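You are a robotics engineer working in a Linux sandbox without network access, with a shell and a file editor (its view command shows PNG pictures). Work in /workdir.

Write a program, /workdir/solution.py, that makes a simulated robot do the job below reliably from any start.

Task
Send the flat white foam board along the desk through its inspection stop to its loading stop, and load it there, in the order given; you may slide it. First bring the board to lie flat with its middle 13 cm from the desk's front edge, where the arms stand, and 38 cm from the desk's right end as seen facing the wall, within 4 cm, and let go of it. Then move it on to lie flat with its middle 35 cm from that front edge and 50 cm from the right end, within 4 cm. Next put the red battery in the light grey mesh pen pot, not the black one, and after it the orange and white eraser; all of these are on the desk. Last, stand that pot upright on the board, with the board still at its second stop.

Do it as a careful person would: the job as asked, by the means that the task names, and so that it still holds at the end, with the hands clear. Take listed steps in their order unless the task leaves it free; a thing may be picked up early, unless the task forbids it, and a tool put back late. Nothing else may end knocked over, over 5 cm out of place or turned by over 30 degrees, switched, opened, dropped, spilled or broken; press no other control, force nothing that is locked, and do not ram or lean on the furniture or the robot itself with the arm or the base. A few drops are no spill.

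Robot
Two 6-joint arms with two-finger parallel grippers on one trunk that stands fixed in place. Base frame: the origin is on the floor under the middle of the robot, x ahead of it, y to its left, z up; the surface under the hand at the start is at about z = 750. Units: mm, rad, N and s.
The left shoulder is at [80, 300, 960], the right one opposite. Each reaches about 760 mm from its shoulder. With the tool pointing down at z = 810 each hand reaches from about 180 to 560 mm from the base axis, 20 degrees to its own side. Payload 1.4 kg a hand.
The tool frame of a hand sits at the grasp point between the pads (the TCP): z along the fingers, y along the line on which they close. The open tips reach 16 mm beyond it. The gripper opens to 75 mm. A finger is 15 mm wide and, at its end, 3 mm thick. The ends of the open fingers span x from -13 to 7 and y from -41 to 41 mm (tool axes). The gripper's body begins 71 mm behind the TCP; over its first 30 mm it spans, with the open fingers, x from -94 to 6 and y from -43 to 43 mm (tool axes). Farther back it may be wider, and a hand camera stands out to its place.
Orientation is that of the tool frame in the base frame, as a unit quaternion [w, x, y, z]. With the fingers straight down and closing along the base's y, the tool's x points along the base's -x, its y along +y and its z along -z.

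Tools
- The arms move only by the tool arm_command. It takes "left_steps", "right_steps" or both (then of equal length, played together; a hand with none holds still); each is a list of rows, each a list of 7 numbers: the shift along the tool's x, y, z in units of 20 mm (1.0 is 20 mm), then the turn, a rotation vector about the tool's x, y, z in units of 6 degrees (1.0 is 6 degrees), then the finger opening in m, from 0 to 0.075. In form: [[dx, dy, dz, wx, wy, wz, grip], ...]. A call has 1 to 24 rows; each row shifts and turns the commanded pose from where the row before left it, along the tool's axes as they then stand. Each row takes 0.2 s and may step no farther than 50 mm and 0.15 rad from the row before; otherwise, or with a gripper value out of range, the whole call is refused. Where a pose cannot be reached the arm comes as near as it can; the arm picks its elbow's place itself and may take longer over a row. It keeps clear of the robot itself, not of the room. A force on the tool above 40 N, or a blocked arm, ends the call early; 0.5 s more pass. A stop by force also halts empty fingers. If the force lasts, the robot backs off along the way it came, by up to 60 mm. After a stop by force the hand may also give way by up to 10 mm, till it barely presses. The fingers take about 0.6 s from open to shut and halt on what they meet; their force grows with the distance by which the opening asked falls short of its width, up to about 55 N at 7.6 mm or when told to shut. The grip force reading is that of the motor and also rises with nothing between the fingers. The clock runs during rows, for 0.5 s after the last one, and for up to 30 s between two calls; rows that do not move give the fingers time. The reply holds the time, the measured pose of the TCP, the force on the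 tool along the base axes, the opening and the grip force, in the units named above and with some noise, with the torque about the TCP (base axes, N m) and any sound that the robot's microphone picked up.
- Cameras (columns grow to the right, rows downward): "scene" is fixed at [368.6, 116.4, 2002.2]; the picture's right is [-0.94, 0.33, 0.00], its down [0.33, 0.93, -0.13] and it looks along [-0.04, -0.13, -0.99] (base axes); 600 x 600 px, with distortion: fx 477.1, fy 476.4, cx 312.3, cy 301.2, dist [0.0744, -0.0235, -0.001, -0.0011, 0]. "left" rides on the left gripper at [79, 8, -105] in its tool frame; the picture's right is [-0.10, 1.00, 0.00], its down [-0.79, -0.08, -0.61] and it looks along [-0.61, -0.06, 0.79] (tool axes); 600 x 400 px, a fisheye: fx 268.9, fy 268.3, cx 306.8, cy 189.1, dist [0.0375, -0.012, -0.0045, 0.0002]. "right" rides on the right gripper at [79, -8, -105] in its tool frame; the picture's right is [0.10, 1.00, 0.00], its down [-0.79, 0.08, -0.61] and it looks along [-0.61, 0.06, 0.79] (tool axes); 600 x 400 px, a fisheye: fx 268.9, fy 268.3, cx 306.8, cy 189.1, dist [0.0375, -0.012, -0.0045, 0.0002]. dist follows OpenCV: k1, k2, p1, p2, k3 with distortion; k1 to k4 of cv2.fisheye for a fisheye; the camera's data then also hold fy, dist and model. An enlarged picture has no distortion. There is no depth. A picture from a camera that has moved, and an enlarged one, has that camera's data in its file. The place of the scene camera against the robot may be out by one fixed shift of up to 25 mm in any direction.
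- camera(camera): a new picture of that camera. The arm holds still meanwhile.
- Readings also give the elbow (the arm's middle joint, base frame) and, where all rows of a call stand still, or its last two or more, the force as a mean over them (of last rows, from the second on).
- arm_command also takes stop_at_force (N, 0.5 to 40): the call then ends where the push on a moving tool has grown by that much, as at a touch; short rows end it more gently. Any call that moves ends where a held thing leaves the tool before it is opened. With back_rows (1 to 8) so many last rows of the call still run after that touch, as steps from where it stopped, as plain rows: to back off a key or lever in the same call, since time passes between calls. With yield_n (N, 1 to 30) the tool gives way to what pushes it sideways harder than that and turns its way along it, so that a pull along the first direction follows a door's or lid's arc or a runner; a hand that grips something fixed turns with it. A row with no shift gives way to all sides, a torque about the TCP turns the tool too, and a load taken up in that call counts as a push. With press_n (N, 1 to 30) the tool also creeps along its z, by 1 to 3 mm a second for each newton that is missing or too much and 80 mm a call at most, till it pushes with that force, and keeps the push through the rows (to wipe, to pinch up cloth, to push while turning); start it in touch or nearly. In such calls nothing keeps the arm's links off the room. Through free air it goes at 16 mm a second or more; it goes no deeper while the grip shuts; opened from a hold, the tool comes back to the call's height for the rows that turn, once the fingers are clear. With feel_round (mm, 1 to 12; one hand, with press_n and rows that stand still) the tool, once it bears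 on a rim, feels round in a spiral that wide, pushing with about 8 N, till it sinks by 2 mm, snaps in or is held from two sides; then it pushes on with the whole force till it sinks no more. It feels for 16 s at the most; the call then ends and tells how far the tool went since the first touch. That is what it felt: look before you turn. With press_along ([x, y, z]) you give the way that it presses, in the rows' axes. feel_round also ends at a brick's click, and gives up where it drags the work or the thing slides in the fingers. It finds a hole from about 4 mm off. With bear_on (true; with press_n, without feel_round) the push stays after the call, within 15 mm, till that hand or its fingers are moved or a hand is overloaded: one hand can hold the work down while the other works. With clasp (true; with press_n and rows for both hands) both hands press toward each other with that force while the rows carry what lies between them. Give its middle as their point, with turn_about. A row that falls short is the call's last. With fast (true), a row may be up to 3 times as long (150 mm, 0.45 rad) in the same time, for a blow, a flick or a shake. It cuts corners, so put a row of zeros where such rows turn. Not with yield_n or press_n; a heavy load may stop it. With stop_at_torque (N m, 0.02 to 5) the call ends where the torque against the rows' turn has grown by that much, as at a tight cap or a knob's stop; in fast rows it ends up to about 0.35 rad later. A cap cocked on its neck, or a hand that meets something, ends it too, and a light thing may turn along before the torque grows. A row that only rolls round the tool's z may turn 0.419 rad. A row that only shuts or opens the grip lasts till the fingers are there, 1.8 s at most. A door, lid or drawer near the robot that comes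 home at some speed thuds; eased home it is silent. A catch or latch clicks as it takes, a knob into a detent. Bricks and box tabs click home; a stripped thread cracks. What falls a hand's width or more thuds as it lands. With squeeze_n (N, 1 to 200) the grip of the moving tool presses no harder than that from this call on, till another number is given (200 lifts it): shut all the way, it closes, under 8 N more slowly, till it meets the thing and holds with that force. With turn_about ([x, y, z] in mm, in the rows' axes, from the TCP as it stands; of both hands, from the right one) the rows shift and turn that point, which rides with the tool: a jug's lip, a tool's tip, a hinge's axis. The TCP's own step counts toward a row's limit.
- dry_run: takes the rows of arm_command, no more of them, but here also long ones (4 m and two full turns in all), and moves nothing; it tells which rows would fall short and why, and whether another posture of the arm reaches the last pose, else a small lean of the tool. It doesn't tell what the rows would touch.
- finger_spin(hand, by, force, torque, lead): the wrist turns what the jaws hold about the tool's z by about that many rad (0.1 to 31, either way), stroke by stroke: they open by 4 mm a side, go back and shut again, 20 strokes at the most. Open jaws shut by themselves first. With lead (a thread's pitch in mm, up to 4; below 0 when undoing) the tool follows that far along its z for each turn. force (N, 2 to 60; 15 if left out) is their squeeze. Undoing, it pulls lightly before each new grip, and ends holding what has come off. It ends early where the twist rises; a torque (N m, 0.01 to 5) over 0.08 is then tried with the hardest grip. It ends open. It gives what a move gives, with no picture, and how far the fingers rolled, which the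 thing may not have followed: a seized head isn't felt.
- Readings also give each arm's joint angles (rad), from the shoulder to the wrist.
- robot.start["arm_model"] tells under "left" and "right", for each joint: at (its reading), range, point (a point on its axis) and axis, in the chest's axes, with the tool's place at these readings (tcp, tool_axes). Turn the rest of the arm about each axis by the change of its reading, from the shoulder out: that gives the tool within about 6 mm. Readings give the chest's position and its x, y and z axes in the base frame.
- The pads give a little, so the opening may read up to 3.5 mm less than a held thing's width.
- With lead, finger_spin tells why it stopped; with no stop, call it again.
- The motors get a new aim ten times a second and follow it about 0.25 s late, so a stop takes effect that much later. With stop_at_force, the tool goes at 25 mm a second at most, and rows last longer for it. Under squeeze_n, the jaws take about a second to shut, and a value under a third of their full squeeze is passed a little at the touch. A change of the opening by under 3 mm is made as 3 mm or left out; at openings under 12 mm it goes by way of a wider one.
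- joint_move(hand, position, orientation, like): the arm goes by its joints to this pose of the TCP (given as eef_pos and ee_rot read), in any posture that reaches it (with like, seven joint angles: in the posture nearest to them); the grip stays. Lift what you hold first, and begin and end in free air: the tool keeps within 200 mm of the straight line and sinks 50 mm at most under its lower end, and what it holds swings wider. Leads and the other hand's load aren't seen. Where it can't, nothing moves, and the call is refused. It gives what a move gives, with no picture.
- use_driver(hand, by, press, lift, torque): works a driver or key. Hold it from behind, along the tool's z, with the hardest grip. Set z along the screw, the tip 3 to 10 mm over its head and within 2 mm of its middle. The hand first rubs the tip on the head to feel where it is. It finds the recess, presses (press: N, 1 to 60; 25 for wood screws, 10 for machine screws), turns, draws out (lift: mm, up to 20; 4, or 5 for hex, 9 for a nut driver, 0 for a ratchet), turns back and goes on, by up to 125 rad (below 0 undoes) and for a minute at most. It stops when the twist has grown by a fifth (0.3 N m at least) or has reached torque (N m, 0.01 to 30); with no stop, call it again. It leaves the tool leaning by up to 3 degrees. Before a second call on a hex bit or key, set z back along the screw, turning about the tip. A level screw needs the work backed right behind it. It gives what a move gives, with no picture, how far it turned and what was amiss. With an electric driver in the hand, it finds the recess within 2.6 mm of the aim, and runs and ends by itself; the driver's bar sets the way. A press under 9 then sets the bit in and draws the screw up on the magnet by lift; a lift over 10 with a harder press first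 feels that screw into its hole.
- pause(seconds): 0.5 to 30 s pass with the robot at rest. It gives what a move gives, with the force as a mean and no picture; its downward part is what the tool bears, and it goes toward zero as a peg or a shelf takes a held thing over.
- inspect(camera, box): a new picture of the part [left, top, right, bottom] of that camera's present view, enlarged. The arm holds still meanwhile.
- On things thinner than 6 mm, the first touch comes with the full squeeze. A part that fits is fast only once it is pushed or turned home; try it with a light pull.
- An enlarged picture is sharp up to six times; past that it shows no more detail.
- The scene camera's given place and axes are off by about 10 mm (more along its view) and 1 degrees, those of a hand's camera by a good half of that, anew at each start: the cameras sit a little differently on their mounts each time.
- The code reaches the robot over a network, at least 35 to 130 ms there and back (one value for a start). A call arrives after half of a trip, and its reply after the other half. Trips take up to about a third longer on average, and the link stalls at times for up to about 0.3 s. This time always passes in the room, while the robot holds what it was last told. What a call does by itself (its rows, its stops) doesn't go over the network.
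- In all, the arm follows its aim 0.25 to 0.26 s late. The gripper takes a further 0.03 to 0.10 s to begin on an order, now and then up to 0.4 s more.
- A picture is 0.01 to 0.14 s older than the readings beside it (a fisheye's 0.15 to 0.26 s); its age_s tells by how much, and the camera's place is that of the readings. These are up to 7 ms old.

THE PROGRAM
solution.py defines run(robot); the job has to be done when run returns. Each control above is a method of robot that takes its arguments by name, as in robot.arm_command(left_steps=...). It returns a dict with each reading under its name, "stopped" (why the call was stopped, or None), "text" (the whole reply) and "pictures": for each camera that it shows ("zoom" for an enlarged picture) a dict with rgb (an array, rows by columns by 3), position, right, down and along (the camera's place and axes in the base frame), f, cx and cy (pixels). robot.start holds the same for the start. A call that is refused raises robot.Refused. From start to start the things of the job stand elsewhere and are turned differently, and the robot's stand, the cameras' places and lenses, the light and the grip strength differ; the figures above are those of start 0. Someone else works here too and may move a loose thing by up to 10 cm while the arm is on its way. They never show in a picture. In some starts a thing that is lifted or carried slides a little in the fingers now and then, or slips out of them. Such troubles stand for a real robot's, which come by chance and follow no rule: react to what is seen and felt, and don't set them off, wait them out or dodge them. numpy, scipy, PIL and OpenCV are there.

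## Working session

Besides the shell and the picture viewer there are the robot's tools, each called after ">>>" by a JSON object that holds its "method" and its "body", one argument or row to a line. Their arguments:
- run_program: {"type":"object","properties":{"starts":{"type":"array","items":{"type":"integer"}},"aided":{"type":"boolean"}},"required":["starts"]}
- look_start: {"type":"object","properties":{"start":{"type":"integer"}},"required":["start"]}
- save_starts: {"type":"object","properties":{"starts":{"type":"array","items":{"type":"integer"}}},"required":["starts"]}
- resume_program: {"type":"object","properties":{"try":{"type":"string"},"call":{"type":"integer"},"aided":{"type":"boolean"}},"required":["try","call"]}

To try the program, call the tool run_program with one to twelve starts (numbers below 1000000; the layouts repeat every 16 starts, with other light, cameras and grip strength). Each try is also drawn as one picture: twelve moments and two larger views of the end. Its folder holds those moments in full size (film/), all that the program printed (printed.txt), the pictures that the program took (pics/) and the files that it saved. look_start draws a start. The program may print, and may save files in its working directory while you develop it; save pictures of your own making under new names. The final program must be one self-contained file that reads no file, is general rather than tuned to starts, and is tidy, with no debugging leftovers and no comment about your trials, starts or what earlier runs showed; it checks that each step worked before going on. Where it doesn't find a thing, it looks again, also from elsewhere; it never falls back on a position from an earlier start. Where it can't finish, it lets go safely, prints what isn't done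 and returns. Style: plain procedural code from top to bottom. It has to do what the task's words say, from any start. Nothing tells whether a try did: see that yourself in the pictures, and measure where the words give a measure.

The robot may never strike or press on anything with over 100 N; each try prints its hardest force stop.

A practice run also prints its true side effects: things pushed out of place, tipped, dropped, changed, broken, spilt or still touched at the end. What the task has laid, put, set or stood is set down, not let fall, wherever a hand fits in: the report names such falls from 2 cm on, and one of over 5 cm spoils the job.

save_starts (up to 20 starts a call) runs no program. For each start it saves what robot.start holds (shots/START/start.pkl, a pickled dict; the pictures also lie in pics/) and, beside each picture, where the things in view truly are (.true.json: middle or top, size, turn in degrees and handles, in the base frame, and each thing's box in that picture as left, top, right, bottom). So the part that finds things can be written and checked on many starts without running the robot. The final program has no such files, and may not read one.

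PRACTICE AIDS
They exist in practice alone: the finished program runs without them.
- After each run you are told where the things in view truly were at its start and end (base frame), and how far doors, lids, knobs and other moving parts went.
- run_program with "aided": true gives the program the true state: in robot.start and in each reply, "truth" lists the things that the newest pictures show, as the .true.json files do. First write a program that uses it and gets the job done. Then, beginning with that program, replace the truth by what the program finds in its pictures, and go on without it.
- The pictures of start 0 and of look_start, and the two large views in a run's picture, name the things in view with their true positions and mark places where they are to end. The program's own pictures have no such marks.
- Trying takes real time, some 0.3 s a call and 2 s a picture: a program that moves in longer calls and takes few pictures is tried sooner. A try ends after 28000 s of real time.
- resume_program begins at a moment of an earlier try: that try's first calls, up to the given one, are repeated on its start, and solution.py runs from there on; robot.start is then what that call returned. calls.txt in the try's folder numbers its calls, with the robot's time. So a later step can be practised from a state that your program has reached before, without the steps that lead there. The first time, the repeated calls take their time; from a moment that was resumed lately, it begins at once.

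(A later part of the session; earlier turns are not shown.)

```bash
cd /workdir/dev; cat p1_head.py p2_vision.py
```

```text
"""Slide the foam board through its two stops, fill the grey pen pot and stand it on the board.

The scene camera maps the desk, and each hand is registered to that map through its own camera.
Lengths are in mm and angles in degrees. A tool pose is [x, y, z, yaw, pitch, roll], where zero
angles point the fingers straight down and a positive pitch swings them away from the robot.
"""
import itertools

import cv2
import numpy as np
from scipy.spatial.transform import Rotation

# The desk and the things on it; a stop is given from the front edge and from the right end.
DESK_Z = 750.0
DESK_THICKNESS = 25.0
WORK_AREA = (500.0, 1180.0)
STOPS = {"inspection stop": (130.0, 380.0), "loading stop": (350.0, 500.0)}
RELAY = (130.0, 600.0)
BOARD = np.array([215.0, 190.0, 28.0])
POT_RADIUS, POT_HEIGHT = 39.0, 98.0
BOWL_RADIUS, BOWL_HEIGHT = 130.0, 125.0
ITEMS = {
    "battery": {"size": np.array([50.0, 14.5, 14.5]), "colour": "red", "coloured": 39.0},
    "eraser": {"size": np.array([62.0, 22.0, 12.0]), "colour": "orange", "coloured": 41.0},
}
LEAST_SCORE = {"board": 0.3, "pot": 0.3, "bowl": 0.25, "battery": 0.3, "eraser": 0.3}

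# The arm, and the gripper in its tool frame.
UPPER_ARM, FOREARM, WRIST_LINK = 264.0, 252.2, 74.0
WRIST = np.array([-43.5, 0.0, -166.5])
FINGER_OUTLINE = np.array([[-34, 2.6, -9], [-8, 0.8, 16], [4.3, 1.4, 16], [4.3, 3, 16], [6, 7.2, -13.8], [6, 12.4, -26]])
FINGER_SECTIONS = np.array([[16, -8, 3], [-14, -39, 10], [-34, -60, 17], [-55, -100, 25], [-66, -100, 25]], float)
RIM_POINT = np.array([-10.7, 0.0, -8.0])
WIDE_OPEN = 75.0
TRAVEL_Z = 920.0
UP = np.array([0.0, 0.0, 1.0])


# ---------------------------------------------------------------- pictures

def ramp(value, low, high):
    return np.clip((value - low) / (high - low), 0, 1)


def unit(vectors):
    return vectors / np.linalg.norm(vectors, axis=-1, keepdims=True)


def heading(yaw):
    return np.array([np.cos(np.radians(yaw)), np.sin(np.radians(yaw)), 0.0])


def turn(degrees):
    return Rotation.from_rotvec(degrees, degrees=True).as_matrix()


def develop(picture):
    """Camera data and colour layers (0 to 1) of a picture, with the desk's wood as the reference."""
    log = np.log(cv2.GaussianBlur(picture["rgb"].astype(np.float32), (0, 0), 0.7) + 6)
    warm, blue, light = log[..., 0] - log[..., 1], log[..., 2] - log[..., 1], log[..., 1]
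    yellow = 0.5 * warm - blue
    lit = light > np.percentile(light, 90) - 1.1
    top = np.percentile(yellow[lit & (warm < np.median(warm[lit]) + 0.25)], 95)
    wood = lit & (yellow > top - 0.15) & (yellow < top)
    warm, blue, light, yellow = (m - np.median(m[wood]) for m in (warm, blue, light, yellow))
    grey, dark, bright = ramp(-yellow, 0.08, 0.28), ramp(-light, 0.9, 1.25), ramp(light, 0.1, 0.35)
    coloured = ramp(warm, 0.15, 0.35) * ramp(light + warm, -1.9, -1.5)
    orange = ramp((0.35 - blue) / np.maximum(warm + 0.1, 0.1), 0.35, 0.65)
    odd = np.maximum(grey, coloured)
    unknown = dark * (1 - coloured)
    view = {key: picture[key] for key in ("f", "cx", "cy", "fy", "dist", "model") if key in picture}
    view["eye"] = np.array(picture["position"], float)
    view["axes"] = np.array([picture["right"], picture["down"], picture["along"]], float)
    view["layers"] = {
        "wood": (1 - odd) * (1 - ramp(-light, 1.3, 1.7)),
        "odd": odd * (1 - unknown) + 0.3 * unknown,
        "white": grey * bright,
        "mesh": np.maximum(grey * (1 - ramp(light, 0.15, 0.35)), coloured) * (1 - unknown) + 0.3 * unknown,
        "red": coloured * (1 - orange),
        "orange": coloured * orange,
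        "dark": ramp(-light, 0.3, 1.2),
    }
    return view


def project(view, points):
    """Pixel columns and rows of points given in the map's frame."""
    local = (points - view["eye"]).astype(np.float32) @ view["axes"].T.astype(np.float32)
    x, y, z = local[..., 0], local[..., 1], local[..., 2]
    k = [float(value) for value in view.get("dist", np.zeros(5))]
    if view.get("model") == "fisheye":
        radius = np.hypot(x, y) + 1e-6
        angle = np.arctan2(radius, z)
        a2 = np.minimum(angle * angle, 1.7)
        gain = angle * (1 + a2 * (k[0] + a2 * (k[1] + a2 * (k[2] + a2 * k[3])))) / radius
        x, y = x * gain, y * gain
    else:
        x, y = x / np.maximum(z, 1), y / np.maximum(z, 1)
        r2 = np.minimum(x * x + y * y, 1.5)
        gain = 1 + r2 * (k[0] + r2 * (k[1] + r2 * k[4]))
        x, y = (x * gain + 2 * k[2] * x * y + k[3] * (r2 + 2 * x * x),
                y * gain + 2 * k[3] * x * y + k[2] * (r2 + 2 * y * y))
    return float(view["cx"]) + float(view["f"]) * x, float(view["cy"]) + float(view.get("fy", view["f"])) * y


def sample(view, layer, points):
    """A layer's values at a two-dimensional array of points; the picture's border continues outward."""
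    columns, rows = project(view, points)
    return cv2.remap(view["layers"][layer], columns, rows, cv2.INTER_LINEAR, borderMode=cv2.BORDER_REPLICATE)


def in_view(view, points, margin=2):
    columns, rows = project(view, points)
    height, width = view["layers"]["wood"].shape
    inside = (columns > margin) & (columns < width - margin) & (rows > margin) & (rows < height - margin)
    if view.get("model") == "fisheye":
        inside &= np.hypot(columns - view["cx"], rows - view["cy"]) < 0.48 * width - margin
    return inside


def grid(xs, ys, z):
    x, y = np.meshgrid(xs, ys, indexing="ij")
    return np.dstack([x, y, np.full(x.shape, z)])


# ---------------------------------------------------------------- shapes
# A shape is a list of probes (layer, points, weights); where it matches, the weighted sum is near 1.

def edge_probes(layer, points, outward, gaps, share=1.0):
    """Probes that expect the layer on the inner side of an outline and not on its outer side."""
    inner = np.vstack([points - gap * outward for gap, _ in gaps])
    outer = np.vstack([points + gap * outward for _, gap in gaps])
    return layer, np.vstack([inner, outer]), np.repeat([share, -share], len(inner)) / len(inner)


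def box_outline(centre, yaw, size, eye, count):
    """Points on the silhouette of a lying box, and their outward directions."""
    points, outward = [], []
    for side in range(4):
        normal, along = heading(yaw + 90 * side), heading(yaw + 90 * side + 90)
        middle = centre + normal * size[side % 2] / 2
        middle = middle - UP * size[2] / 2 * np.sign((eye - middle) @ normal)
        points += [middle + step * size[1 - side % 2] * along for step in np.linspace(-0.42, 0.42, count)]
        outward += [normal] * count
    return np.array(points), np.array(outward)


def ring_outline(centre, radius, eye, count):
    """Points on a level circle, and their outward directions across the line of sight."""
    radial = np.array([heading(angle) for angle in np.arange(count) * 360 / count])
    points = centre + radius * radial
    return points, unit(np.cross(np.cross(UP, radial), eye - points))


def board_shape(board, eye, gaps=(1.5, 4, 12)):
    centre = board["at"] + UP * BOARD[2] / 2
    top = box_outline(centre + UP * 13, board["yaw"], BOARD * [1, 1, 0], eye, 10)
    whole = box_outline(centre, board["yaw"], BOARD, eye, 10)
    return [edge_probes("white", *top, [(gap, gap) for gap in gaps], 0.4),
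            edge_probes("wood", whole[0], -whole[1], [(gap, gap) for gap in gaps], 0.6)]


def pot_shape(pot, eye, gaps=(1.5, 4, 8)):
    """Probes about the rim and the floor, weighted by how much of the pot each line of sight meets."""
    rim, across_rim = ring_outline(pot["at"] + UP * (POT_HEIGHT - 3.5), POT_RADIUS, eye, 40)
    floor, across_floor = ring_outline(pot["at"] + UP * 3, POT_RADIUS, eye, 28)
    points = [rim + step * across_rim for step in (-1.2, 0, 1.2)]
    points += [rim + sign * (gap + 3.2) * across_rim for gap in gaps[:2] for sign in (-1, 1)]
    points += [floor + sign * gap * across_floor for gap in gaps for sign in (-1, 1)]
    points = np.vstack(points)
    origin, rays = eye - pot["at"], points - eye
    on_floor = origin + rays * ((3 - origin[2]) / rays[:, 2:])
    solid, clear = np.hypot(on_floor[:, 0], on_floor[:, 1]) < POT_RADIUS, np.ones(len(points))
    a, b = (rays[:, :2] ** 2).sum(1), rays[:, :2] @ origin[:2]
    spread = b * b - a * (origin[:2] @ origin[:2] - POT_RADIUS ** 2)
    for sign in (-1, 1):
        height = origin[2] + rays[:, 2] * (-b + sign * np.sqrt(np.maximum(spread, 0))) / a
        clear *= np.where((spread > 0) & (height > 0) & (height < POT_HEIGHT), 0.68, 1)
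    solid[:3 * len(rim)] = True
    expected = np.where(solid, 1, 1 - clear)
    weights = expected - expected.mean()
    return [("mesh", points, weights / (weights @ expected))]


def bowl_shape(bowl, eye, gaps=(2, 6, 15)):
    rim, across = ring_outline(bowl["at"] + UP * (BOWL_HEIGHT - 2), BOWL_RADIUS, eye, 48)
    return [edge_probes("wood", rim, -across, [(gap, gap) for gap in gaps])]


def item_shape(name, item, eye):
    """The item's outline, and that of its coloured part; its yaw points to the pale end."""
    size, length = item["size"], ITEMS[name]["coloured"]
    centre = item["at"] + UP * size[2] / 2
    flat = [1, 1, 0.2 if name == "battery" else 1]
    whole = box_outline(centre, item["yaw"], size * flat, eye, 7)
    part = box_outline(centre - heading(item["yaw"]) * (size[0] - length - 2) / 2, item["yaw"],
                       np.r_[length, size[1:]] * flat, eye, 7)
    gaps = [(1.2, 1.2), (3, 3), (5, 7)]
    return [edge_probes("odd", *whole, gaps, 0.4), edge_probes(ITEMS[name]["colour"], *part, gaps, 0.6)]


def desk_edge(desk, side, eye, gaps=(2, 6, 16)):
    """The desk's front edge (side 0) or its right end (side 1); its "at" is the corner between them."""
    inward, along = heading(desk["yaw"] + 90 * side), heading(desk["yaw"] + 90 - 90 * side)
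    points = desk["at"] + np.arange(25, (1100, 620)[side], 15)[:, None] * along
    if (eye - desk["at"]) @ inward < 0:
        points = points - UP * DESK_THICKNESS
    return [edge_probes("wood", points, np.tile(-inward, (len(points), 1)), [(gap, gap) for gap in gaps])]


def finger_shape(opening, eye):
    """The silhouettes of the two fingertips, in the tool's frame."""
    points, outward = [], []
    for side in (-1, 1):
        corners = (FINGER_OUTLINE + [0, opening / 2, 0]) * [1, side, 1]
        for start, end in zip(corners, corners[1:]):
            points += [start + step * (end - start) for step in np.linspace(0.1, 0.9, 6)]
            outward += [side * unit(np.cross(eye - start, end - start))] * 6
    return [edge_probes("dark", np.array(points), np.array(outward), [(0.6, 0.6), (1.2, 2), (1.5, 5)])]


# ---------------------------------------------------------------- fitting

def match(view, shape, pivot, moves):
    """How well a shape matches after each move: a shift, and a rotation vector about the pivot."""
    scores = np.zeros(len(moves))
    for first in range(0, len(moves), 1000):
        part = moves[first:first + 1000]
        turns = turn(part[:, 3:]).transpose(0, 2, 1).astype(np.float32)
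        shifts = (pivot + part[:, None, :3]).astype(np.float32)
        for layer, points, weights in shape:
            moved = (points - pivot).astype(np.float32) @ turns + shifts
            scores[first:first + 1000] += sample(view, layer, moved) @ weights
    return scores


def settle(view, shape, pivot, spread, stiffness=(0,) * 6, rounds=14, count=200):
    """The move that matches best, by a shrinking random search; stiffness holds its parts toward zero."""
    random = np.random.default_rng(0)
    best, cover = np.zeros(6), np.diag(np.square(spread, dtype=float))
    for _ in range(rounds):
        moves = random.multivariate_normal(best, cover, count)
        moves[0] = best
        scores = match(view, shape, pivot, moves) - 0.01 * np.square(moves * stiffness).sum(1)
        elite = moves[np.argsort(-scores)[:count // 10]]
        cover = 0.75 * (elite - best).T @ (elite - best) / len(elite) + 0.25 * cover
        best = elite.mean(0)
    return best, match(view, shape, pivot, best[None])[0]


def sweep(view, shape, thing, places, yaws=(0,), keep=1):
    """The thing at the best matching few of many places and turns, each 40 mm from the better ones."""
    moves = np.array([[*(place - thing["at"]), 0, 0, yaw] for place in places for yaw in yaws])
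    scores, found = match(view, shape, thing["at"], moves), []
    for _ in range(keep):
        move = moves[np.argmax(scores)]
        found.append(moved_by(thing, move, scores.max()))
        scores[np.linalg.norm(moves[:, :2] - move[:2], axis=1) < 40] = -9
    return found


def moved_by(thing, move, score):
    return {**thing, "at": thing["at"] + move[:3], "yaw": thing.get("yaw", 0) + move[5], "score": score}


def places_in(view, area, z, step):
    """Places of an area (x from, x to, y from, y to) that the picture shows."""
    places = grid(np.arange(area[0], area[1] + 1, step), np.arange(area[2], area[3] + 1, step), z).reshape(-1, 3)
    return places[in_view(view, places)]


def around(place, reach):
    return place[0] - reach, place[0] + reach, place[1] - reach, place[1] + reach


def find_desk(view):
    """The desk's front right corner and its turn, with a score for each of the two edges."""
    desk = {"at": np.array([260.0, -570.0, DESK_Z]), "yaw": 0.0}
    for side, yaws in ((0, np.arange(-9, 9.1, 0.75)), (1, (0,)), (0, (0,))):
        shifts = np.arange(-260, 261, 4)[:, None] * heading(desk["yaw"] + 90 * side)
        desk = sweep(view, desk_edge(desk, side, view["eye"], (4, 10, 20)), desk, desk["at"] + shifts, yaws)[0]
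    shape = desk_edge(desk, 0, view["eye"]) + desk_edge(desk, 1, view["eye"])
    desk = moved_by(desk, *settle(view, shape, desk["at"], (4, 4, 0, 0, 0, 0.5)))
    desk["edges"] = [match(view, desk_edge(desk, side, view["eye"]), desk["at"], np.zeros((1, 6)))[0] for side in (0, 1)]
    return desk


def find_board(view, area, slack=0.0):
    """The board; slack is the doubt about the camera's tilt in degrees."""
    places = places_in(view, area, DESK_Z, 12)
    if len(places) == 0:
        return None
    white = sample(view, "white", places[:, None] + UP * BOARD[2] + grid((-50, 0, 50), (-50, 0, 50), 0).reshape(-1, 3))
    places = places[white.mean(1) > 0.3]
    if len(places) == 0:
        return None
    board = {"at": places.mean(0), "yaw": 0.0}
    board = sweep(view, board_shape(board, view["eye"], (12,)), board, places, np.arange(0, 180, 7.5))[0]
    fits = []
    for yaw in (board["yaw"], board["yaw"] + 90):
        fit = {**board, "yaw": yaw}
        for reach in (8, 2):
            spread = (reach, reach, 2 * slack, slack, slack, reach / 2)
            firm = 1 / max(slack, 0.1)
            move, score = settle(view, board_shape(fit, view["eye"]), fit["at"], spread, (0, 0, firm / 3, firm, firm, 0))
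            fit = moved_by(fit, move, score)
            fit["at"][2] = DESK_Z
        fits.append(fit)
    board = max(fits, key=lambda fit: fit["score"])
    return board


def find_pot(view, area, z, slack=0.0):
    """The grey pot standing at height z; slack is the doubt about the camera's tilt in degrees."""
    places = places_in(view, area, z, 6)
    if len(places) == 0:
        return None
    disc = np.vstack([ring_outline(np.zeros(3), radius, UP * 1000, 10)[0] for radius in (15, 30)])
    places = places[sample(view, "mesh", places[:, None] + disc).mean(1) > 0.45]
    if len(places) == 0:
        return None
    pot = {"at": places.mean(0)}
    fits = []
    for pot in sweep(view, pot_shape(pot, view["eye"], (4, 8)), pot, places, keep=3):
        firm = 1 / max(slack, 0.1)
        for reach in (5, 2):
            rim = pot["at"] + UP * POT_HEIGHT
            move, score = settle(view, pot_shape(pot, view["eye"]), rim, (reach, reach, 2 * slack, slack, slack, 0),
                                 (0, 0, firm / 3, firm, firm, 0))
            pot = {"at": pot["at"] + move[:3] * [1, 1, 0], "rim": rim + move[:3], "tilt": move[3:], "score": score}
        fits.append(pot)
    return max(fits, key=lambda fit: fit["score"])


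def find_bowl(view, area):
    places = places_in(view, area, DESK_Z, 10)
    bowl = {"at": places.mean(0)}
    bowl = sweep(view, bowl_shape(bowl, view["eye"], (10,)), bowl, places)[0]
    return moved_by(bowl, *settle(view, bowl_shape(bowl, view["eye"]), bowl["at"], (6, 6, 0, 0, 0, 0)))


def colour_spots(view, colour, area, z):
    """Middles of the patches of a colour on a level plane, largest first."""
    plane = grid(np.arange(area[0], area[1], 1.5), np.arange(area[2], area[3], 1.5), z)
    mask = ((sample(view, colour, plane) > 0.5) & in_view(view, plane)).astype(np.uint8)
    mask = cv2.morphologyEx(mask, cv2.MORPH_CLOSE, np.ones((7, 7), np.uint8))
    count, labels, stats, _ = cv2.connectedComponentsWithStats(mask)
    sizes = stats[:, cv2.CC_STAT_AREA] * 1.5 ** 2
    return [plane[labels == n].mean(0) for n in sorted(range(1, count), key=lambda n: -sizes[n]) if 50 < sizes[n] < 3000]


def find_item(view, name, area, z=DESK_Z):
    fits = []
    sizes = [ITEMS[name]["size"]] + ([ITEMS[name]["size"][[0, 2, 1]]] if name == "eraser" else [])
    for spot, size in itertools.product(colour_spots(view, ITEMS[name]["colour"], area, z + 10)[:4], sizes):
        item = {"at": np.r_[spot[:2], z], "yaw": 0.0, "size": size}
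        places = grid(*(item["at"][:2, None] + np.arange(-18, 19, 3)), z).reshape(-1, 3)
        item = sweep(view, item_shape(name, item, item["at"] + UP * 1000), item, places, np.arange(0, 360, 15))[0]
        fits.append(moved_by(item, *settle(view, item_shape(name, item, view["eye"]), item["at"], (3, 3, 0, 0, 0, 6))))
    return max(fits, key=lambda fit: fit["score"], default=None)
```

```bash
cd /workdir/dev; cat p3_motion.py
```

```text
# ---------------------------------------------------------------- arm geometry

def wrap(degrees, period=360):
    return (degrees + period / 2) % period - period / 2


def apart(first, second):
    """The level distance between two places."""
    return float(np.hypot(first[0] - second[0], first[1] - second[1]))


def bearing(hand, place):
    return np.degrees(np.arctan2(place[1] - hand["base"][1], place[0] - hand["base"][0]))


def tool_axes(pose):
    return Rotation.from_euler("ZYX", [pose[3], -pose[4], pose[5]], degrees=True).as_matrix() * [-1, 1, -1]


def raised(pose, height):
    return pose + [0, 0, height, 0, 0, 0]


def placed(angles, tool_point, place):
    """The pose with these angles that brings a point of the tool to a place."""
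    pose = np.r_[place, angles]
    pose[:3] -= tool_axes(pose) @ tool_point
    return pose


def posture(hand, place, axes):
    """The arm's spare reach (mm, or thirds of a degree to a joint's limit) and the axes of its wrist."""
    wrist = place + axes @ WRIST
    azimuth = bearing(hand, wrist)
    tilt = np.arctan2(axes[:, 2] @ heading(azimuth), -axes[2, 2])
    out = apart(wrist, hand["base"]) - 20 - WRIST_LINK * np.sin(tilt)
    high = wrist[2] - hand["base"][2] + WRIST_LINK * np.cos(tilt)
    span = np.hypot(out, high)
    bend = np.arccos(np.clip((span ** 2 - UPPER_ARM ** 2 - FOREARM ** 2) / (2 * UPPER_ARM * FOREARM), -1, 1))
    shoulder = np.arctan2(out, high) - np.arctan2(FOREARM * np.sin(bend), UPPER_ARM + FOREARM * np.cos(bend))
    frame = tool_axes([0, 0, 0, azimuth, np.degrees(tilt), 0])
    roll = np.arctan2(axes[:, 1] @ frame[:, 0], axes[:, 0] @ frame[:, 0])
    limits = (1.536 - abs(np.pi - 0.24 - tilt - shoulder - bend), 2.06 - abs(roll), 2.6 - bend, shoulder + 0.6)
    return min(UPPER_ARM + FOREARM - span, 3 * np.degrees(min(limits))), frame


def as_read(hand, pose):
    """The place and axes that the arm reads when its tool truly has this pose in the map."""
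    place, axes = pose[:3] - hand["bias"], tool_axes(pose)
    return place, turn(-posture(hand, place, axes)[1] @ hand["lean"]) @ axes


def spare(hand, *poses):
    return min(posture(hand, *as_read(hand, pose))[0] for pose in poses)


def eased(hand, pose):
    """The pose, pitched outward no more than the arm needs to reach it."""
    options = [pose + [0, 0, 0, 0, extra, 0] for extra in range(0, 61, 2) if extra == 0 or pose[4] + extra < 55]
    return next((option for option in options if spare(hand, option) > 6), options[-1])


def gripper_points(opening):
    """Points all over the gripper in its tool frame: the fingers, then the body, the camera and the wrist."""
    fingers = []
    for z in np.linspace(16, -66, 12):
        back, thick = (np.interp(-z, -FINGER_SECTIONS[:, 0], FINGER_SECTIONS[:, n]) for n in (1, 2))
        fingers += [(x, side * (opening / 2 + thick), z) for x in np.linspace(back, 6, 5) for side in (-1, 1)]
    body = list(itertools.product(np.linspace(-92, 6, 5), (-45, -22, 0, 22, 45), (-66, -82)))
    body += list(itertools.product((20, 50, 79, 100), (-22, 0, 22), (-105, -135)))
    for radius, z in ((30, -100), (70, -136)):
        body += [radius * heading(angle) + [-44, 0, z] for angle in range(0, 360, 30)]
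    return np.array(fingers), np.array(body, float)


def gap_to(name, thing, points):
    """The distance of each point from a thing, negative inside it."""
    local = points - thing["at"]
    if name in ("pot", "bowl"):
        radius, height = (POT_RADIUS, POT_HEIGHT) if name == "pot" else (BOWL_RADIUS, BOWL_HEIGHT)
        aside = np.hypot(local[:, 0], local[:, 1]) - radius
    else:
        size = BOARD if name == "board" else thing["size"]
        aside, height = (np.abs(local @ turn(UP * thing["yaw"])) - size / 2)[:, :2].max(1), size[2]
    return np.maximum(aside, local[:, 2] - height)


def clearance(job, pose, gripper, touched):
    """The least gap between the gripper and the desk or any thing; the fingers may touch the named things."""
    fingers, body = (points @ tool_axes(pose).T + pose[:3] for points in gripper)
    gaps = [body[:, 2].min() - DESK_Z]
    for name, thing in job["map"].items():
        gaps.append(gap_to(name, thing, body if name in touched else np.vstack([fingers, body])).min())
    return min(gaps)


def resting(angles, tool_point, place, gripper):
    """The pose with a tool point over a place and the lowest fingertip at that place's height."""
    pose = placed(angles, tool_point, place)
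    pose[2] = place[2] - (gripper[0] @ tool_axes(pose)[2]).min()
    return pose


# ---------------------------------------------------------------- moving

def reading(job, hand):
    """The tool's place and axes as the arm reads them."""
    reply, name = job["reply"], hand["name"]
    return np.array(reply[name + "_eef_pos"], float), Rotation.from_quat(np.roll(reply[name + "_ee_rot"], -1)).as_matrix()


def leaning(job, hand):
    """The turn from the tool's axes as read to its true ones."""
    return turn(posture(hand, *reading(job, hand))[1] @ hand["lean"])


def pose_of(job, hand):
    place, axes = reading(job, hand)
    angles = Rotation.from_matrix(leaning(job, hand) @ axes * [-1, 1, -1]).as_euler("ZYX", degrees=True)
    return np.r_[place + hand["bias"], angles * [1, -1, 1]]


def opening_of(job, hand):
    return job["reply"][hand["name"] + "_opening"]


def command(job, hand, steps, **options):
    """Play steps (a shift and a rotation vector in the tool's axes) with the hand's grip; False if stopped."""
    rows = [[*map(float, step[:3] / 20), *map(float, step[3:] / 6), float(hand["grip"]) / 1000] for step in steps]
    hand["parked"] = False
    for first in range(0, len(rows), 24):
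        job["reply"] = job["robot"].arm_command(**{hand["name"] + "_steps": rows[first:first + 24]}, **options)
        log_move(job, hand, len(rows), options)  #DBG
        if job["reply"]["stopped"]:
            return False
    return True


def set_grip(job, hand, opening):
    hand["grip"] = opening
    command(job, hand, np.zeros((1, 6)))
    return opening_of(job, hand)


def shift(job, hand, vector, step=15, **options):
    """Shift the tool from where it is commanded, without a turn."""
    count = int(np.linalg.norm(vector) / step) + 1
    return command(job, hand, [np.r_[vector @ reading(job, hand)[1] / count, 0, 0, 0]] * count, **options)


def follow(job, hand, poses, step=30):
    """Move in straight lines from where the tool is read through some poses."""
    place, axes = reading(job, hand)
    steps = []
    for pose in poses:
        goal, goal_axes = as_read(hand, pose)
        spin = Rotation.from_matrix(axes.T @ goal_axes).as_rotvec(degrees=True)
        count = int(max(np.linalg.norm(goal - place) / step, np.linalg.norm(spin) / 7.5)) + 1
        steps += [np.r_[(goal - place) @ axes @ turn(spin * n / count), spin] / count for n in range(count)]
        place, axes = goal, goal_axes
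    return command(job, hand, steps)


def trim(job, hand, pose, within=3.0):
    """Take out what the soft joints left of a move in free air."""
    for _ in range(3):
        error = pose - pose_of(job, hand)
        if np.linalg.norm(error[:3]) < within and np.abs(wrap(error[3:])).max() < 2 * within:
            break
        if not follow(job, hand, [pose]):
            return False
    return np.linalg.norm((pose - pose_of(job, hand))[:3]) < 5 * within


def arc(hand, start, goal, step):
    """Poses from start to goal that swing round the arm's base, as its joints do."""
    ends = []
    for pose in (start, goal):
        azimuth = bearing(hand, pose)
        ends.append(np.r_[azimuth, apart(pose, hand["base"]), pose[2], wrap(pose[3] - azimuth), pose[4:]])
    change = np.abs(ends[1] - ends[0])
    length = np.hypot(np.radians(change[0]) * max(ends[0][1], ends[1][1]), np.hypot(change[1], change[2]))
    count = int(max(length / step, np.hypot(change[0] + change[3], np.hypot(*change[4:])) / 7)) + 1
    return [np.r_[(hand["base"] + radius * heading(azimuth))[:2], z, azimuth + twist, pitch, roll]
            for azimuth, radius, z, twist, pitch, roll in np.linspace(*ends, count + 1)]


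def travel(job, hand, goal, step=40, within=5.0):
    """Rise over everything on the desk, swing across and come straight down to the goal."""
    start, goal = pose_of(job, hand), eased(hand, goal)
    ends = [raised(pose, max(TRAVEL_Z - pose[2], 0)) for pose in (start, goal)]
    path = [eased(hand, pose) for pose in arc(hand, *ends, step - 1)]
    if start[2] < TRAVEL_Z - 50:
        path.insert(0, raised(start, (TRAVEL_Z - start[2]) / 2))
    if not follow(job, hand, path, step):
        return False
    if goal[2] < TRAVEL_Z - 10 and not (trim(job, hand, path[-1], 6) and follow(job, hand, [goal], 25)):
        return False
    return trim(job, hand, goal, within)


def park(job, but=None):
    """Swing the hands out to the sides, clear of the desk and of the scene camera's view."""
    for hand in job["hands"]:
        if hand is not but and not hand["parked"]:
            azimuth = 80 * np.sign(hand["base"][1])
            travel(job, hand, np.r_[(hand["base"] + 300 * heading(azimuth))[:2], 950, azimuth, 10, 0], within=20)
            hand["parked"] = True


def pressing(job, hand, force):
    return {"press_n": force, "press_along": [float(value) for value in -reading(job, hand)[1][2]]}


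def sink_to(job, hand, z):
    """Go gently straight down to a height, unless something is in the way; gives what is left of the way."""
    for _ in range(3):
        before = pose_of(job, hand)[2]
        if before - z < 6:
            break
        shift(job, hand, UP * (z - before), 10, stop_at_force=12)
        if before - pose_of(job, hand)[2] < 2:
            break
    log("sink", pose_of(job, hand)[2] - z)  #DBG
    return pose_of(job, hand)[2] - z


def touch_down(job, hand, z):
    """Sink until the tool bears lightly on what is under it; gives its height over the expected z."""
    for _ in range(4):
        before = pose_of(job, hand)[2]
        if not command(job, hand, np.zeros((6, 6)), **pressing(job, hand, 3)):
            break
        if not z - 25 < pose_of(job, hand)[2] < before - 2:
            break
    return pose_of(job, hand)[2] - z


# ---------------------------------------------------------------- looking

def scene_view(job, place=None, reach=200):
    """The scene camera's view, or its enlargement about a place."""
    view = develop(job["robot"].camera(camera="scene")["pictures"]["scene"]) if place is None else job["scene"]
    if place is not None:
        height, width = view["layers"]["wood"].shape
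        half = min(int(view["f"] * reach / np.linalg.norm(view["eye"] - place)), width // 2, height // 2)
        column, row = (int(np.clip(value, half, size - half)) for value, size in zip(project(view, place), (width, height)))
        box = [column - half, row - half, column + half, row + half]
        view = develop(job["robot"].inspect(camera="scene", box=box)["pictures"]["zoom"])
    view["eye"] += job["scene_shift"]
    return view


def mounted(job, hand, view):
    """A hand camera's view with its given place corrected for the mount, the lean and the bias."""
    (place, axes), lean = reading(job, hand), leaning(job, hand)
    eye = place + hand["bias"] + lean @ (view["eye"] - place + axes @ hand["mount"])
    return {**view, "eye": eye, "axes": view["axes"] @ lean.T}


def hand_view(job, hand):
    return mounted(job, hand, develop(job["robot"].camera(camera=hand["name"])["pictures"][hand["name"]]))


def on_desk(job, place):
    """A place given from the desk's front edge and right end, in the map's frame."""
    return job["desk"]["at"] + turn(UP * job["desk"]["yaw"]) @ [*place, 0]


def work_area(job):
    (x, y, _), (depth, length) = job["desk"]["at"], WORK_AREA
    return x - 20, x + depth, y - 20, y + length


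def find(job, view, name, area, slack=0.0):
    """A thing within an area of a view, or None."""
    if name == "board":
        fits = [find_board(view, area, slack)]
    elif name == "bowl":
        fits = [find_bowl(view, area)]
    elif name == "pot":
        fits = [find_pot(view, area, DESK_Z + height, slack) for height in (0, BOARD[2])]
        fits = [fit for fit in fits if fit and abs(floor_at(job, fit["at"]) - fit["at"][2]) < 1]
    else:
        fits = [find_item(view, name, area)]
    log_find(job, name, fits)  #DBG
    return max((fit for fit in fits if fit and fit["score"] > LEAST_SCORE[name]), key=lambda fit: fit["score"], default=None)


def floor_at(job, place):
    """The height of what a thing at this place stands on."""
    board = job["map"].get("board")
    return DESK_Z + (BOARD[2] if board and gap_to("board", board, np.array([[*place[:2], 0]]))[0] < 0 else 0)


def lookout(hand, place, distance):
    """A pose from which the hand's camera has a place in the middle of its clear view."""
    poses = [placed((bearing(hand, place), pitch, 0), UP * distance, place) for pitch in range(-10, 46, 5)]
    poses = [raised(pose, max(TRAVEL_Z - pose[2], 0)) for pose in poses]
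    return next((pose for pose in poses if spare(hand, pose) > 10), poses[-1])


def nearest_hand(job, place):
    return min(job["hands"], key=lambda hand: apart(hand["base"], place))


def locate(job, name):
    """Find a thing anew and put it in the map: with the scene camera, else with the hands from several places."""
    park(job)
    known = job["map"].get(name)
    thing = known and find(job, scene_view(job, known["at"]), name, around(known["at"], 150))
    if not thing:
        thing = find(job, scene_view(job), name, work_area(job))
        thing = thing and find(job, scene_view(job, thing["at"]), name, around(thing["at"], 50))
    places = [on_desk(job, place) for place in itertools.product((110, 320), (200, 480, 760, 1040))]
    if known:
        places = [known["at"]] + sorted(places, key=lambda place: apart(place, known["at"]))
    for place in places:
        if thing:
            break
        hand = nearest_hand(job, place)
        park(job, but=hand)
        hand["grip"] = 0
        if travel(job, hand, lookout(hand, place, 200)):
            thing = find(job, hand_view(job, hand), name, around(place, 220), 1.5)
    if thing:
        job["map"][name] = thing
    return thing


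def map_desk(job):
    """Find the desk and the things on it in the scene picture, at the scale that the board's size gives."""
    for _ in range(3):
        park(job)
        job["scene"] = scene_view(job)
        job["desk"] = find_desk(job["scene"])
        if min(job["desk"]["edges"]) > 0.25:
            break
    else:
        return False
    board = find(job, job["scene"], "board", work_area(job))
    view = board and scene_view(job, board["at"], 190)
    board = board and find(job, view, "board", around(board["at"], 40))
    if board:
        places = board["at"] + np.arange(-50, 51)[:, None] * unit(view["eye"] - board["at"])
        job["scene_shift"] = board["at"] - sweep(view, board_shape(board, view["eye"], (0.5, 1, 2)), board, places)[0]["at"]
        job["scene"]["eye"] += job["scene_shift"]
        job["desk"] = find_desk(job["scene"])
        job["map"]["board"] = board
    for name in ("bowl", "pot", *ITEMS):
        thing = find(job, job["scene"], name, work_area(job))
        if thing:
            job["map"][name] = thing
    log_map(job)  #DBG
    return True


def map_shape(job, eye):
    """All that the map holds, as one shape."""
    shape = desk_edge(job["desk"], 0, eye) + desk_edge(job["desk"], 1, eye)
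    for name, thing in job["map"].items():
        if name in ITEMS:
            shape += [(layer, points, weights / 3) for layer, points, weights in item_shape(name, thing, eye)]
        else:
            shape += {"board": board_shape, "pot": pot_shape, "bowl": bowl_shape}[name](thing, eye)
    return shape


def register(job, hand, name):
    """Measure the hand camera's mount against the fingertips, then the hand's bias and lean against the map."""
    landmark = job["map"][name]["at"]
    park(job, but=hand)
    hand["grip"] = WIDE_OPEN
    travel(job, hand, lookout(hand, 0.8 * landmark + 0.2 * on_desk(job, np.divide(WORK_AREA, 2)), 220))
    given = develop(job["robot"].camera(camera=hand["name"])["pictures"][hand["name"]])
    place, axes = reading(job, hand)
    view = {**given, "eye": (given["eye"] - place) @ axes, "axes": given["axes"] @ axes}
    shape = finger_shape(WIDE_OPEN, view["eye"])
    tips = sweep(view, shape, {"at": np.zeros(3)}, grid(*[np.arange(-21, 22, 1.5)] * 2, 0).reshape(-1, 3))[0]["at"]
    move, score = settle(view, [(layer, points + tips, weights) for layer, points, weights in shape], tips, (3, 3, 5, 0, 0, 0))
    if score > 0.45:
        hand["mount"] = -tips - move[:3]
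    log("mount", hand["name"], hand["mount"], score)  #DBG
    seen = find(job, mounted(job, hand, given), name, around(landmark, 130), 4)
    if not seen:
        return False
    hand["bias"] += landmark - seen["at"]
    for spread in (4, 1.5):
        view, pose = mounted(job, hand, given), pose_of(job, hand)
        move, score = settle(view, map_shape(job, view["eye"]), landmark, (spread, spread, 2 * spread, *[0.8 * spread] * 3),
                             (0, 0, 0.05, 0.25, 0.25, 0.25), rounds=20, count=500)
        hand["bias"] += landmark + (pose[:3] - landmark - move[:3]) @ turn(move[3:]) - pose[:3]
        hand["lean"] -= move[3:] @ posture(hand, place, axes)[1]
        log("register", hand["name"], "bias", hand["bias"], "lean", hand["lean"], score)  #DBG
    log_register(job, hand, given)  #DBG
    return True


def confirm(job, hand, name, reach):
    """Look at a thing from the hand. A small offset corrects the hand's bias; a large one corrects the map."""
    known, view = job["map"][name], hand_view(job, hand)
    seen = find(job, view, name, around(known["at"], 45), 1.5) or find(job, view, name, around(known["at"], 170), 1.5)
    if not seen:
        locate(job, name)
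        return False
    offset = seen["rim"] - known["at"] - UP * POT_HEIGHT if name == "pot" else seen["at"] - known["at"]
    turned = name in ITEMS and (abs(wrap(seen["yaw"] - known["yaw"], 180)) > 10 or (seen["size"] != known["size"]).any())
    log("confirm", name, "offset", offset, "turned", turned)  #DBG
    if np.linalg.norm(offset[:2]) > reach or turned:
        job["map"][name] = seen
        return False
    hand["bias"] -= offset
    return True
```

```bash
cd /workdir/dev; cat p4_steps.py; cat dbg.py
```

```text
# ---------------------------------------------------------------- planning
# A plan holds a hand, its opening, the pose to work at, and the poses on the way there from which it looks.

def cheapest(plans):
    return min(plans, key=lambda plan: plan["cost"], default=None)


def lack(value, wanted):
    return max(wanted - value, 0)


def backed_off(pose, distance):
    return np.r_[pose[:3] - distance * tool_axes(pose)[:, 2], pose[3:]]


def plan_drag(job, goal):
    """Where to press the shut fingers on the board to slide it; pitched too far, their pads lose hold."""
    board, gripper, plans = job["map"]["board"], gripper_points(0), []
    way = goal - board["at"]
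    offsets = [np.zeros(3)] + [size * heading(angle) for size in (25, 45, 65) for angle in range(0, 360, 20)]
    for hand, offset, pitch in itertools.product(job["hands"], offsets, (10, 18, 26, 32)):
        spot = board["at"] + offset + UP * BOARD[2]
        inset = ((spot - job["desk"]["at"]) @ turn(UP * job["desk"]["yaw"]))[:2].min()
        yaw = bearing(hand, max(spot, spot + way, key=lambda place: apart(place, hand["base"])))
        pose = resting((yaw, pitch, 0), UP * 16, spot, gripper)
        end = pose + [*way, 0, 0, 0]
        reach = spare(hand, pose, end, raised(pose, 40), raised(end, 40))
        if inset < 45 or reach < 5:
            continue
        room = min(clearance(job, pose + share * (end - pose), gripper, ("board",)) for share in (0, 0.5, 1))
        if room > 12:
            cost = np.linalg.norm(offset) / 4 + abs(pitch - 17 - 12 * unit(way) @ heading(yaw))
            plans.append({"hand": hand, "opening": 0, "pose": pose, "way": way,
                          "cost": cost + lack(reach, 30) + lack(room, 25) + lack(inset, 70),
                          "looks": [lookout(hand, board["at"], 190), raised(pose, 35)]})
    return cheapest(plans)


def plan_grasp(job, name):
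    """How to take an item across its length, nose down so that it hangs slanted over the pot."""
    item, plans = job["map"][name], []
    hands = [hand for hand in job["hands"] if apart(hand["base"], job["map"]["pot"]["at"]) < 630]
    for hand, extra in itertools.product(hands, (30, 18)):
        opening = item["size"][1] + extra
        gripper = gripper_points(opening)
        for flip, skew, pitch, roll in itertools.product((0, 180), (0, -12, 12, -24, 24), range(-25, 46, 10), (0, -9, 9)):
            cost = abs(skew) / 2 + abs(pitch + 15) / 3 + abs(roll) + (30 - extra) / 2 + apart(hand["base"], item["at"]) / 100
            if plans and cost > cheapest(plans)["cost"]:
                continue
            pose = resting((item["yaw"] + flip + skew, pitch, roll), np.array([-2, 0, 10]), item["at"], gripper)
            reach = spare(hand, pose, raised(pose, 75))
            room = clearance(job, pose, gripper, (name,)) if reach > 5 else -1
            if room > 0:
                plans.append({"hand": hand, "opening": opening, "pose": pose, "room": room, "reach": reach,
                              "cost": cost + lack(reach, 25) / 2 + lack(room, 22) ** 2 / 10,
                              "looks": [raised(pose, 75), raised(pose, 28)]})
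    return cheapest(plans)


def plan_drop(job, hand, middle, length):
    """How to dip a held item into the pot; its middle and its lengthwise direction are in the tool's frame."""
    pot, gripper, plans = job["map"]["pot"], gripper_points(25), []
    rim = pot["at"] + UP * POT_HEIGHT
    for twist, pitch in itertools.product((0, -30, 30, -60, 60), (0, 8, 16, 22, 28, 34, 40)):
        pose = placed((bearing(hand, rim) + twist, pitch, 0), middle, rim)
        pose[2] = placed(pose[3:], RIM_POINT, rim)[2]
        far = backed_off(raised(pose, 10), 100)
        reach, room = spare(hand, pose, raised(pose, 65), far), clearance(job, pose, gripper, ("pot", *ITEMS))
        if reach > 5 and room > 8:
            slant = np.degrees(np.arcsin(abs(tool_axes(pose)[2] @ length)))
            cost = abs(twist) / 6 + abs(pitch - 22) / 2 + lack(slant, 45) + lack(reach, 25) + 2 * lack(room, 22)
            plans.append({"hand": hand, "opening": 0, "pose": pose, "cost": cost, "looks": [far, raised(pose, 60)]})
    return cheapest(plans)


def rim_pinches(job, hand, place, pitch, side, gripper):
    """The best pose, with its cost, that has the fingers astride one side of the rim of a pot at this place."""
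    options = []
    for twist in range(-75, 76, 15):
        yaw = bearing(hand, place) + twist
        pose = placed((yaw, pitch, 0), RIM_POINT, place + UP * POT_HEIGHT + side * (POT_RADIUS - 2) * heading(yaw + 90))
        reach = spare(hand, pose, raised(pose, 55))
        room = clearance(job, pose, gripper, ("pot", *ITEMS)) if reach > 8 else -1
        if room > 8:
            options.append({"pose": pose, "cost": abs(twist) / 6 + lack(reach, 35) + 2 * lack(room, 22)})
    return cheapest(options)


def plan_carry(job, goal):
    """How to pinch the pot's rim so that the same grip can stand it at the goal, or a little short of it."""
    pot, opening, plans = job["map"]["pot"], 46, []
    gripper = gripper_points(opening)
    for hand, pitch, side in itertools.product(job["hands"], (10, 22, 30, 36, 42, 48), (-1, 1)):
        take = rim_pinches(job, hand, pot["at"], pitch, side, gripper)
        for short in (0, 15, 30) if take else ():
            place = goal - short * heading(bearing(hand, goal))
            put = rim_pinches(job, hand, place, pitch, side, gripper)
            if put:
                far = np.r_[backed_off(placed(take["pose"][3:], UP * 0, pot["at"] + UP * 80), 115)]
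                plans.append({"hand": hand, "opening": opening, "pose": take["pose"], "put": put["pose"], "place": place,
                              "cost": take["cost"] + put["cost"] + abs(pitch - 22) / 2 + short,
                              "looks": [far, raised(take["pose"], 48)]})
    return cheapest(plans)


# ---------------------------------------------------------------- steps

def close_in(job, name, planner):
    """Bring a hand just over a thing, checking on the way that it is still there; gives the plan that held."""
    for _ in range(6):
        plan = planner()
        log_plan(name, plan)  #DBG
        if plan is None:
            return None
        hand, (far, near) = plan["hand"], plan["looks"]
        park(job, but=hand)
        hand["grip"] = plan["opening"]
        if not travel(job, hand, far):
            return None
        if not confirm(job, hand, name, 25):
            continue
        if not (follow(job, hand, [raised(near, 12), near], 25) and trim(job, hand, near, 4)):
            return None
        if confirm(job, hand, name, 20):
            return plan if trim(job, hand, near) else None
    return None


def drag_board(job, goal):
    """Press the fingertips on the board, slide it to the goal and let go."""
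    plan = close_in(job, "board", lambda: plan_drag(job, goal))
    if plan is None:
        return
    hand = plan["hand"]
    height = touch_down(job, hand, plan["pose"][2])
    log("board touch", height)  #DBG
    if abs(height) < 16:
        hand["bias"][2] -= height
        shift(job, hand, plan["way"], 8, **pressing(job, hand, 2))
        job["map"]["board"] = {**job["map"]["board"], "at": goal}
    shift(job, hand, UP * 70, 10)


def send_board(job, stop, within=18):
    """Slide the board until it is seen at a stop."""
    goal = on_desk(job, STOPS[stop])
    for attempt in range(6):
        board = locate(job, "board")
        if not board:
            return False
        log("board off", stop, apart(board["at"], goal))  #DBG
        if apart(board["at"], goal) < (within if attempt < 3 else 28):
            return True
        if attempt < 5:
            drag_board(job, goal)
    return False


def take_item(job, name):
    """Grasp an item; gives the hand, and the item's middle and lengthwise direction in the tool's frame."""
    plan = close_in(job, name, lambda: plan_grasp(job, name))
    if plan is None:
        return None
    hand, item = plan["hand"], job["map"][name]
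    height = touch_down(job, hand, plan["pose"][2])
    width = set_grip(job, hand, 0)
    pose = pose_of(job, hand)
    log("item touch", height, "width", width, "xy", (pose - plan["pose"])[:2])  #DBG
    if abs(width - item["size"][1]) < 5:
        axes, pose[2] = tool_axes(pose), plan["pose"][2]
        middle = (item["at"] + UP * item["size"][2] / 2 - pose[:3]) @ axes * [1, 0, 1]
        if shift(job, hand, UP * 40, 10) and opening_of(job, hand) > width - 3:
            return hand, middle, unit(heading(item["yaw"]) @ axes * [1, 0, 1])
    set_grip(job, hand, plan["opening"])
    shift(job, hand, UP * 40)
    return None


def holds(job, hand):
    return hand["grip"] == 0 and opening_of(job, hand) > 1.5


def put_back(job, hand, pose):
    """Set down what the hand holds where it was taken."""
    if travel(job, hand, raised(pose, 20), 25):
        touch_down(job, hand, pose[2])
    set_grip(job, hand, min(opening_of(job, hand) + 18, WIDE_OPEN))
    shift(job, hand, UP * 50)


def seen_in_pot(job, view, name):
    """Whether the item's colour shows on the pot's floor."""
    floor = job["map"]["pot"]["at"] + grid(*[np.arange(-32, 33, 1.0)] * 2, 14)
    inside = (np.linalg.norm((floor - floor[32, 32])[..., :2], axis=2) < 32) & in_view(view, floor)
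    log("in pot", name, [round(float(sample(view, c, floor)[inside].sum())) for c in ("red", "orange")])  #DBG
    return sample(view, ITEMS[name]["colour"], floor)[inside].sum() > 80


def drop_item(job, name, hand, middle, length):
    """Dip the held item into the pot and let go; True if it is then seen there."""
    for attempt in range(3):
        plan = close_in(job, "pot", lambda: plan_drop(job, hand, middle, length) if holds(job, hand) else None)
        if plan is None or not holds(job, hand):
            return False
        if sink_to(job, hand, plan["pose"][2]) < 22 or attempt == 2:
            set_grip(job, hand, opening_of(job, hand) + 9)
            shift(job, hand, UP * 65)
            hand["grip"] = 0
            looks = plan["looks"][0], lookout(hand, job["map"]["pot"]["at"], 200)
            return any(travel(job, hand, pose, within=8) and seen_in_pot(job, hand_view(job, hand), name) for pose in looks)
        shift(job, hand, UP * 50)
    return False


def fill_pot(job, name):
    """Put an item in the pot."""
    for attempt in range(6):
        if not locate(job, "pot"):
            return False
        if attempt and seen_in_pot(job, scene_view(job, job["map"]["pot"]["at"], 130), name):
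            break
        if not locate(job, name):
            return False
        if apart(job["map"][name]["at"], job["map"]["pot"]["at"]) < POT_RADIUS:
            break
        held = take_item(job, name)
        if held:
            hand, origin, bias = held[0], raised(pose_of(job, held[0]), -25), held[0]["bias"].copy()
            dropped = drop_item(job, name, *held)
            hand["bias"] = bias
            if dropped:
                break
            if holds(job, hand):
                put_back(job, hand, origin)
    else:
        return False
    del job["map"][name]
    return True


def carry_pot(job, goal):
    """Pinch the pot's rim, carry it low to the goal and set it down."""
    plan = close_in(job, "pot", lambda: plan_carry(job, goal))
    if plan is None:
        return False
    hand, pot = plan["hand"], job["map"]["pot"]["at"]
    if sink_to(job, hand, plan["pose"][2]) < 12 and 1.5 < set_grip(job, hand, 0) < 25:
        start = pose_of(job, hand)
        put = raised(plan["put"], start[2] - plan["pose"][2])
        over = (start[:3] - pot) @ tool_axes(start)
        path = arc(hand, start, put, 11)
        for pose in path:
            foot = np.r_[(pose[:3] - tool_axes(pose) @ over)[:2], 0]
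            gap = gap_to("board", job["map"]["board"], foot[None])[0] - POT_RADIUS
            pose[2] = start[2] - pot[2] + DESK_Z + 16 + BOARD[2] * ramp(-gap, -60, -25)
        if follow(job, hand, path[:1], 12) and trim(job, hand, path[0], 5) and follow(job, hand, path, 12):
            trim(job, hand, path[-1], 6)
        if holds(job, hand):
            log("pot touch", touch_down(job, hand, put[2]))  #DBG
            touch_down(job, hand, put[2])  #REL
            job["map"]["pot"] = {"at": plan["place"]}
    set_grip(job, hand, plan["opening"])
    shift(job, hand, UP * 60)
    return True


def load_board(job):
    """Stand the pot on the board at the loading stop."""
    for attempt in range(6):
        if not (send_board(job, "loading stop", 25) and locate(job, "pot")):
            return False
        board, pot = job["map"]["board"], job["map"]["pot"]
        if gap_to("board", board, pot["at"][None] * [1, 1, 0])[0] < -POT_RADIUS:
            return True
        if attempt < 5:
            middle = board["at"] + UP * BOARD[2]
            carry_pot(job, middle if plan_carry(job, middle) else on_desk(job, RELAY))
    return False


def prepare(job):
    """Map the desk and register each hand to the map."""
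    if not map_desk(job):
        return False
    for name in ("board", "pot"):
        if name not in job["map"] and not locate(job, name):
            return False
    for hand, name in zip(job["hands"], ("pot", "board")):
        for _ in range(3):
            if register(job, hand, name):
                break
            locate(job, name)
        else:
            return False
    return True


def run(robot):
    start = robot.start
    hands = [{"name": name, "base": np.array(start["chest position"]) + [*start["arm_model"][name]["point"][0][:2], 0],
              "bias": np.zeros(3), "lean": np.zeros(3), "mount": np.zeros(3), "grip": WIDE_OPEN, "parked": False}
             for name in ("left", "right")]
    job = {"robot": robot, "reply": start, "hands": hands, "map": {}, "scene_shift": np.zeros(3)}
    log_start(job)  #DBG
    steps = [("find the desk, the board and the pot", prepare, ())]
    steps += [(f"bring the board to its {stop}", send_board, (stop,)) for stop in STOPS]
    steps += [(f"put the {name} in the pot", fill_pot, (name,)) for name in ITEMS]
    steps += [("stand the pot on the board", load_board, ())]
    while steps and steps[0][1](job, *steps[0][2]):
        log("DONE", steps[0][0])  #DBG
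        steps.pop(0)
    park(job)
    print("Not done: " + "; ".join(step[0] for step in steps) if steps else "All done.")
    log_end(job)  #DBG


# ---------------------------------------------------------------- debugging (development build only)
import pickle
np.set_printoptions(precision=1, suppress=True, linewidth=220)
LOG = {"file": None, "job": None, "n": 0, "truth": {}, "notes": []}
TRUE_NAMES = {"board": "foam lid", "pot": "pen pot", "bowl": "water bowl", "battery": "aa battery", "eraser": "eraser"}


def log(*args):
    t = LOG["job"]["reply"]["t"] if LOG["job"] else 0
    text = f"{t:6.1f} " + " ".join(f"{a:.2f}" if isinstance(a, (float, np.floating)) else str(a) for a in args)
    if LOG["file"]:
        LOG["file"].write(text + "\n"); LOG["file"].flush()
    elif LOG.get("echo"):
        print(text)


class Spy:
    def __init__(self, robot):
        self.robot = robot
    def __getattr__(self, key):
        f = getattr(self.robot, key)
        if not callable(f) or key == "Refused":
            return f
        def g(**kw):
            r = f(**kw); LOG["n"] += 1
            for t in r.get("truth", []):
                if "centre" in t or "desk" in t["name"]:
                    old = LOG["truth"].get(t["name"])
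                    if old and "centre" in t and np.linalg.norm(np.subtract(old["centre"], t["centre"])) > 3:
                        log("   TRUE", LOG["n"], t["name"], old["centre"], "->", t["centre"], "tilt", t.get("tilt"))
                    LOG["truth"][t["name"]] = t
            if key in ("camera", "inspect"):
                if not r.get("truth") and "LEAN" in LOG: return r
                log("PIC", LOG["n"], kw)
                j = LOG["job"]
                pickle.dump({"pic": list(r["pictures"].values())[0], "truth": r.get("truth"), "kw": kw,
                             "job": {k: ({a: b for a, b in v.items() if a not in ("pictures", "text")} if k == "reply" else v) for k, v in j.items() if k not in ("robot", "scene")}},
                            open(f"v{LOG['n']:03d}.pkl", "wb"))
            return r
        return g


def log_start(job):
    LOG.update(file=open("log.txt", "w"), job=job, n=0, truth={}, notes=[])
    for t in job["robot"].start.get("truth", []):
        if "centre" in t or "desk" in t["name"]:
            LOG["truth"][t["name"]] = t
    job["robot"] = Spy(job["robot"])


def log_move(job, hand, n, options):
    r, h = job["reply"], hand["name"]
    log("  mv", LOG["n"], h[0], n, pose_of(job, hand), "F", np.array(r[h + "_wrist_force"]), "o", r[h + "_opening"], list(options)[:1] or "", r["stopped"] or "")


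def true_error(job, name, at):
    T = LOG["truth"]
    if TRUE_NAMES[name] not in T or "desk front strip" not in T or "desk" not in job:
        return ""
    corner = np.array(T["desk front strip"]["top"]) - [135, 600, 0]
    t = T[TRUE_NAMES[name]]
    return f"err {((at - job['desk']['at']) @ turn(UP * job['desk']['yaw']) - (np.array(t['centre']) - corner))[:2]} true {t['centre']} y{t['yaw']} t{t['tilt']}"


def log_find(job, name, fits):
    for f in fits or [None]:
        log(" find", name, *((f["at"], f.get("yaw", 0.0), "score", f["score"], f.get("rim", ""), f.get("tilt", ""), true_error(job, name, f["at"])) if f else (None,)))


def log_map(job):
    log("desk", job["desk"]["at"], job["desk"]["yaw"], np.array(job["desk"]["edges"]) * 100, "shift", job["scene_shift"], LOG["truth"].get("desk front strip", {}).get("top"))


def log_register(job, hand, given):
    pass


def log_plan(name, plan):
    log("plan", name, plan and {k: (v["name"] if k == "hand" else np.round(v, 1)) for k, v in plan.items() if k != "looks"})


def log_end(job):
    print("t", job["reply"]["t"], "calls", LOG["n"])
```

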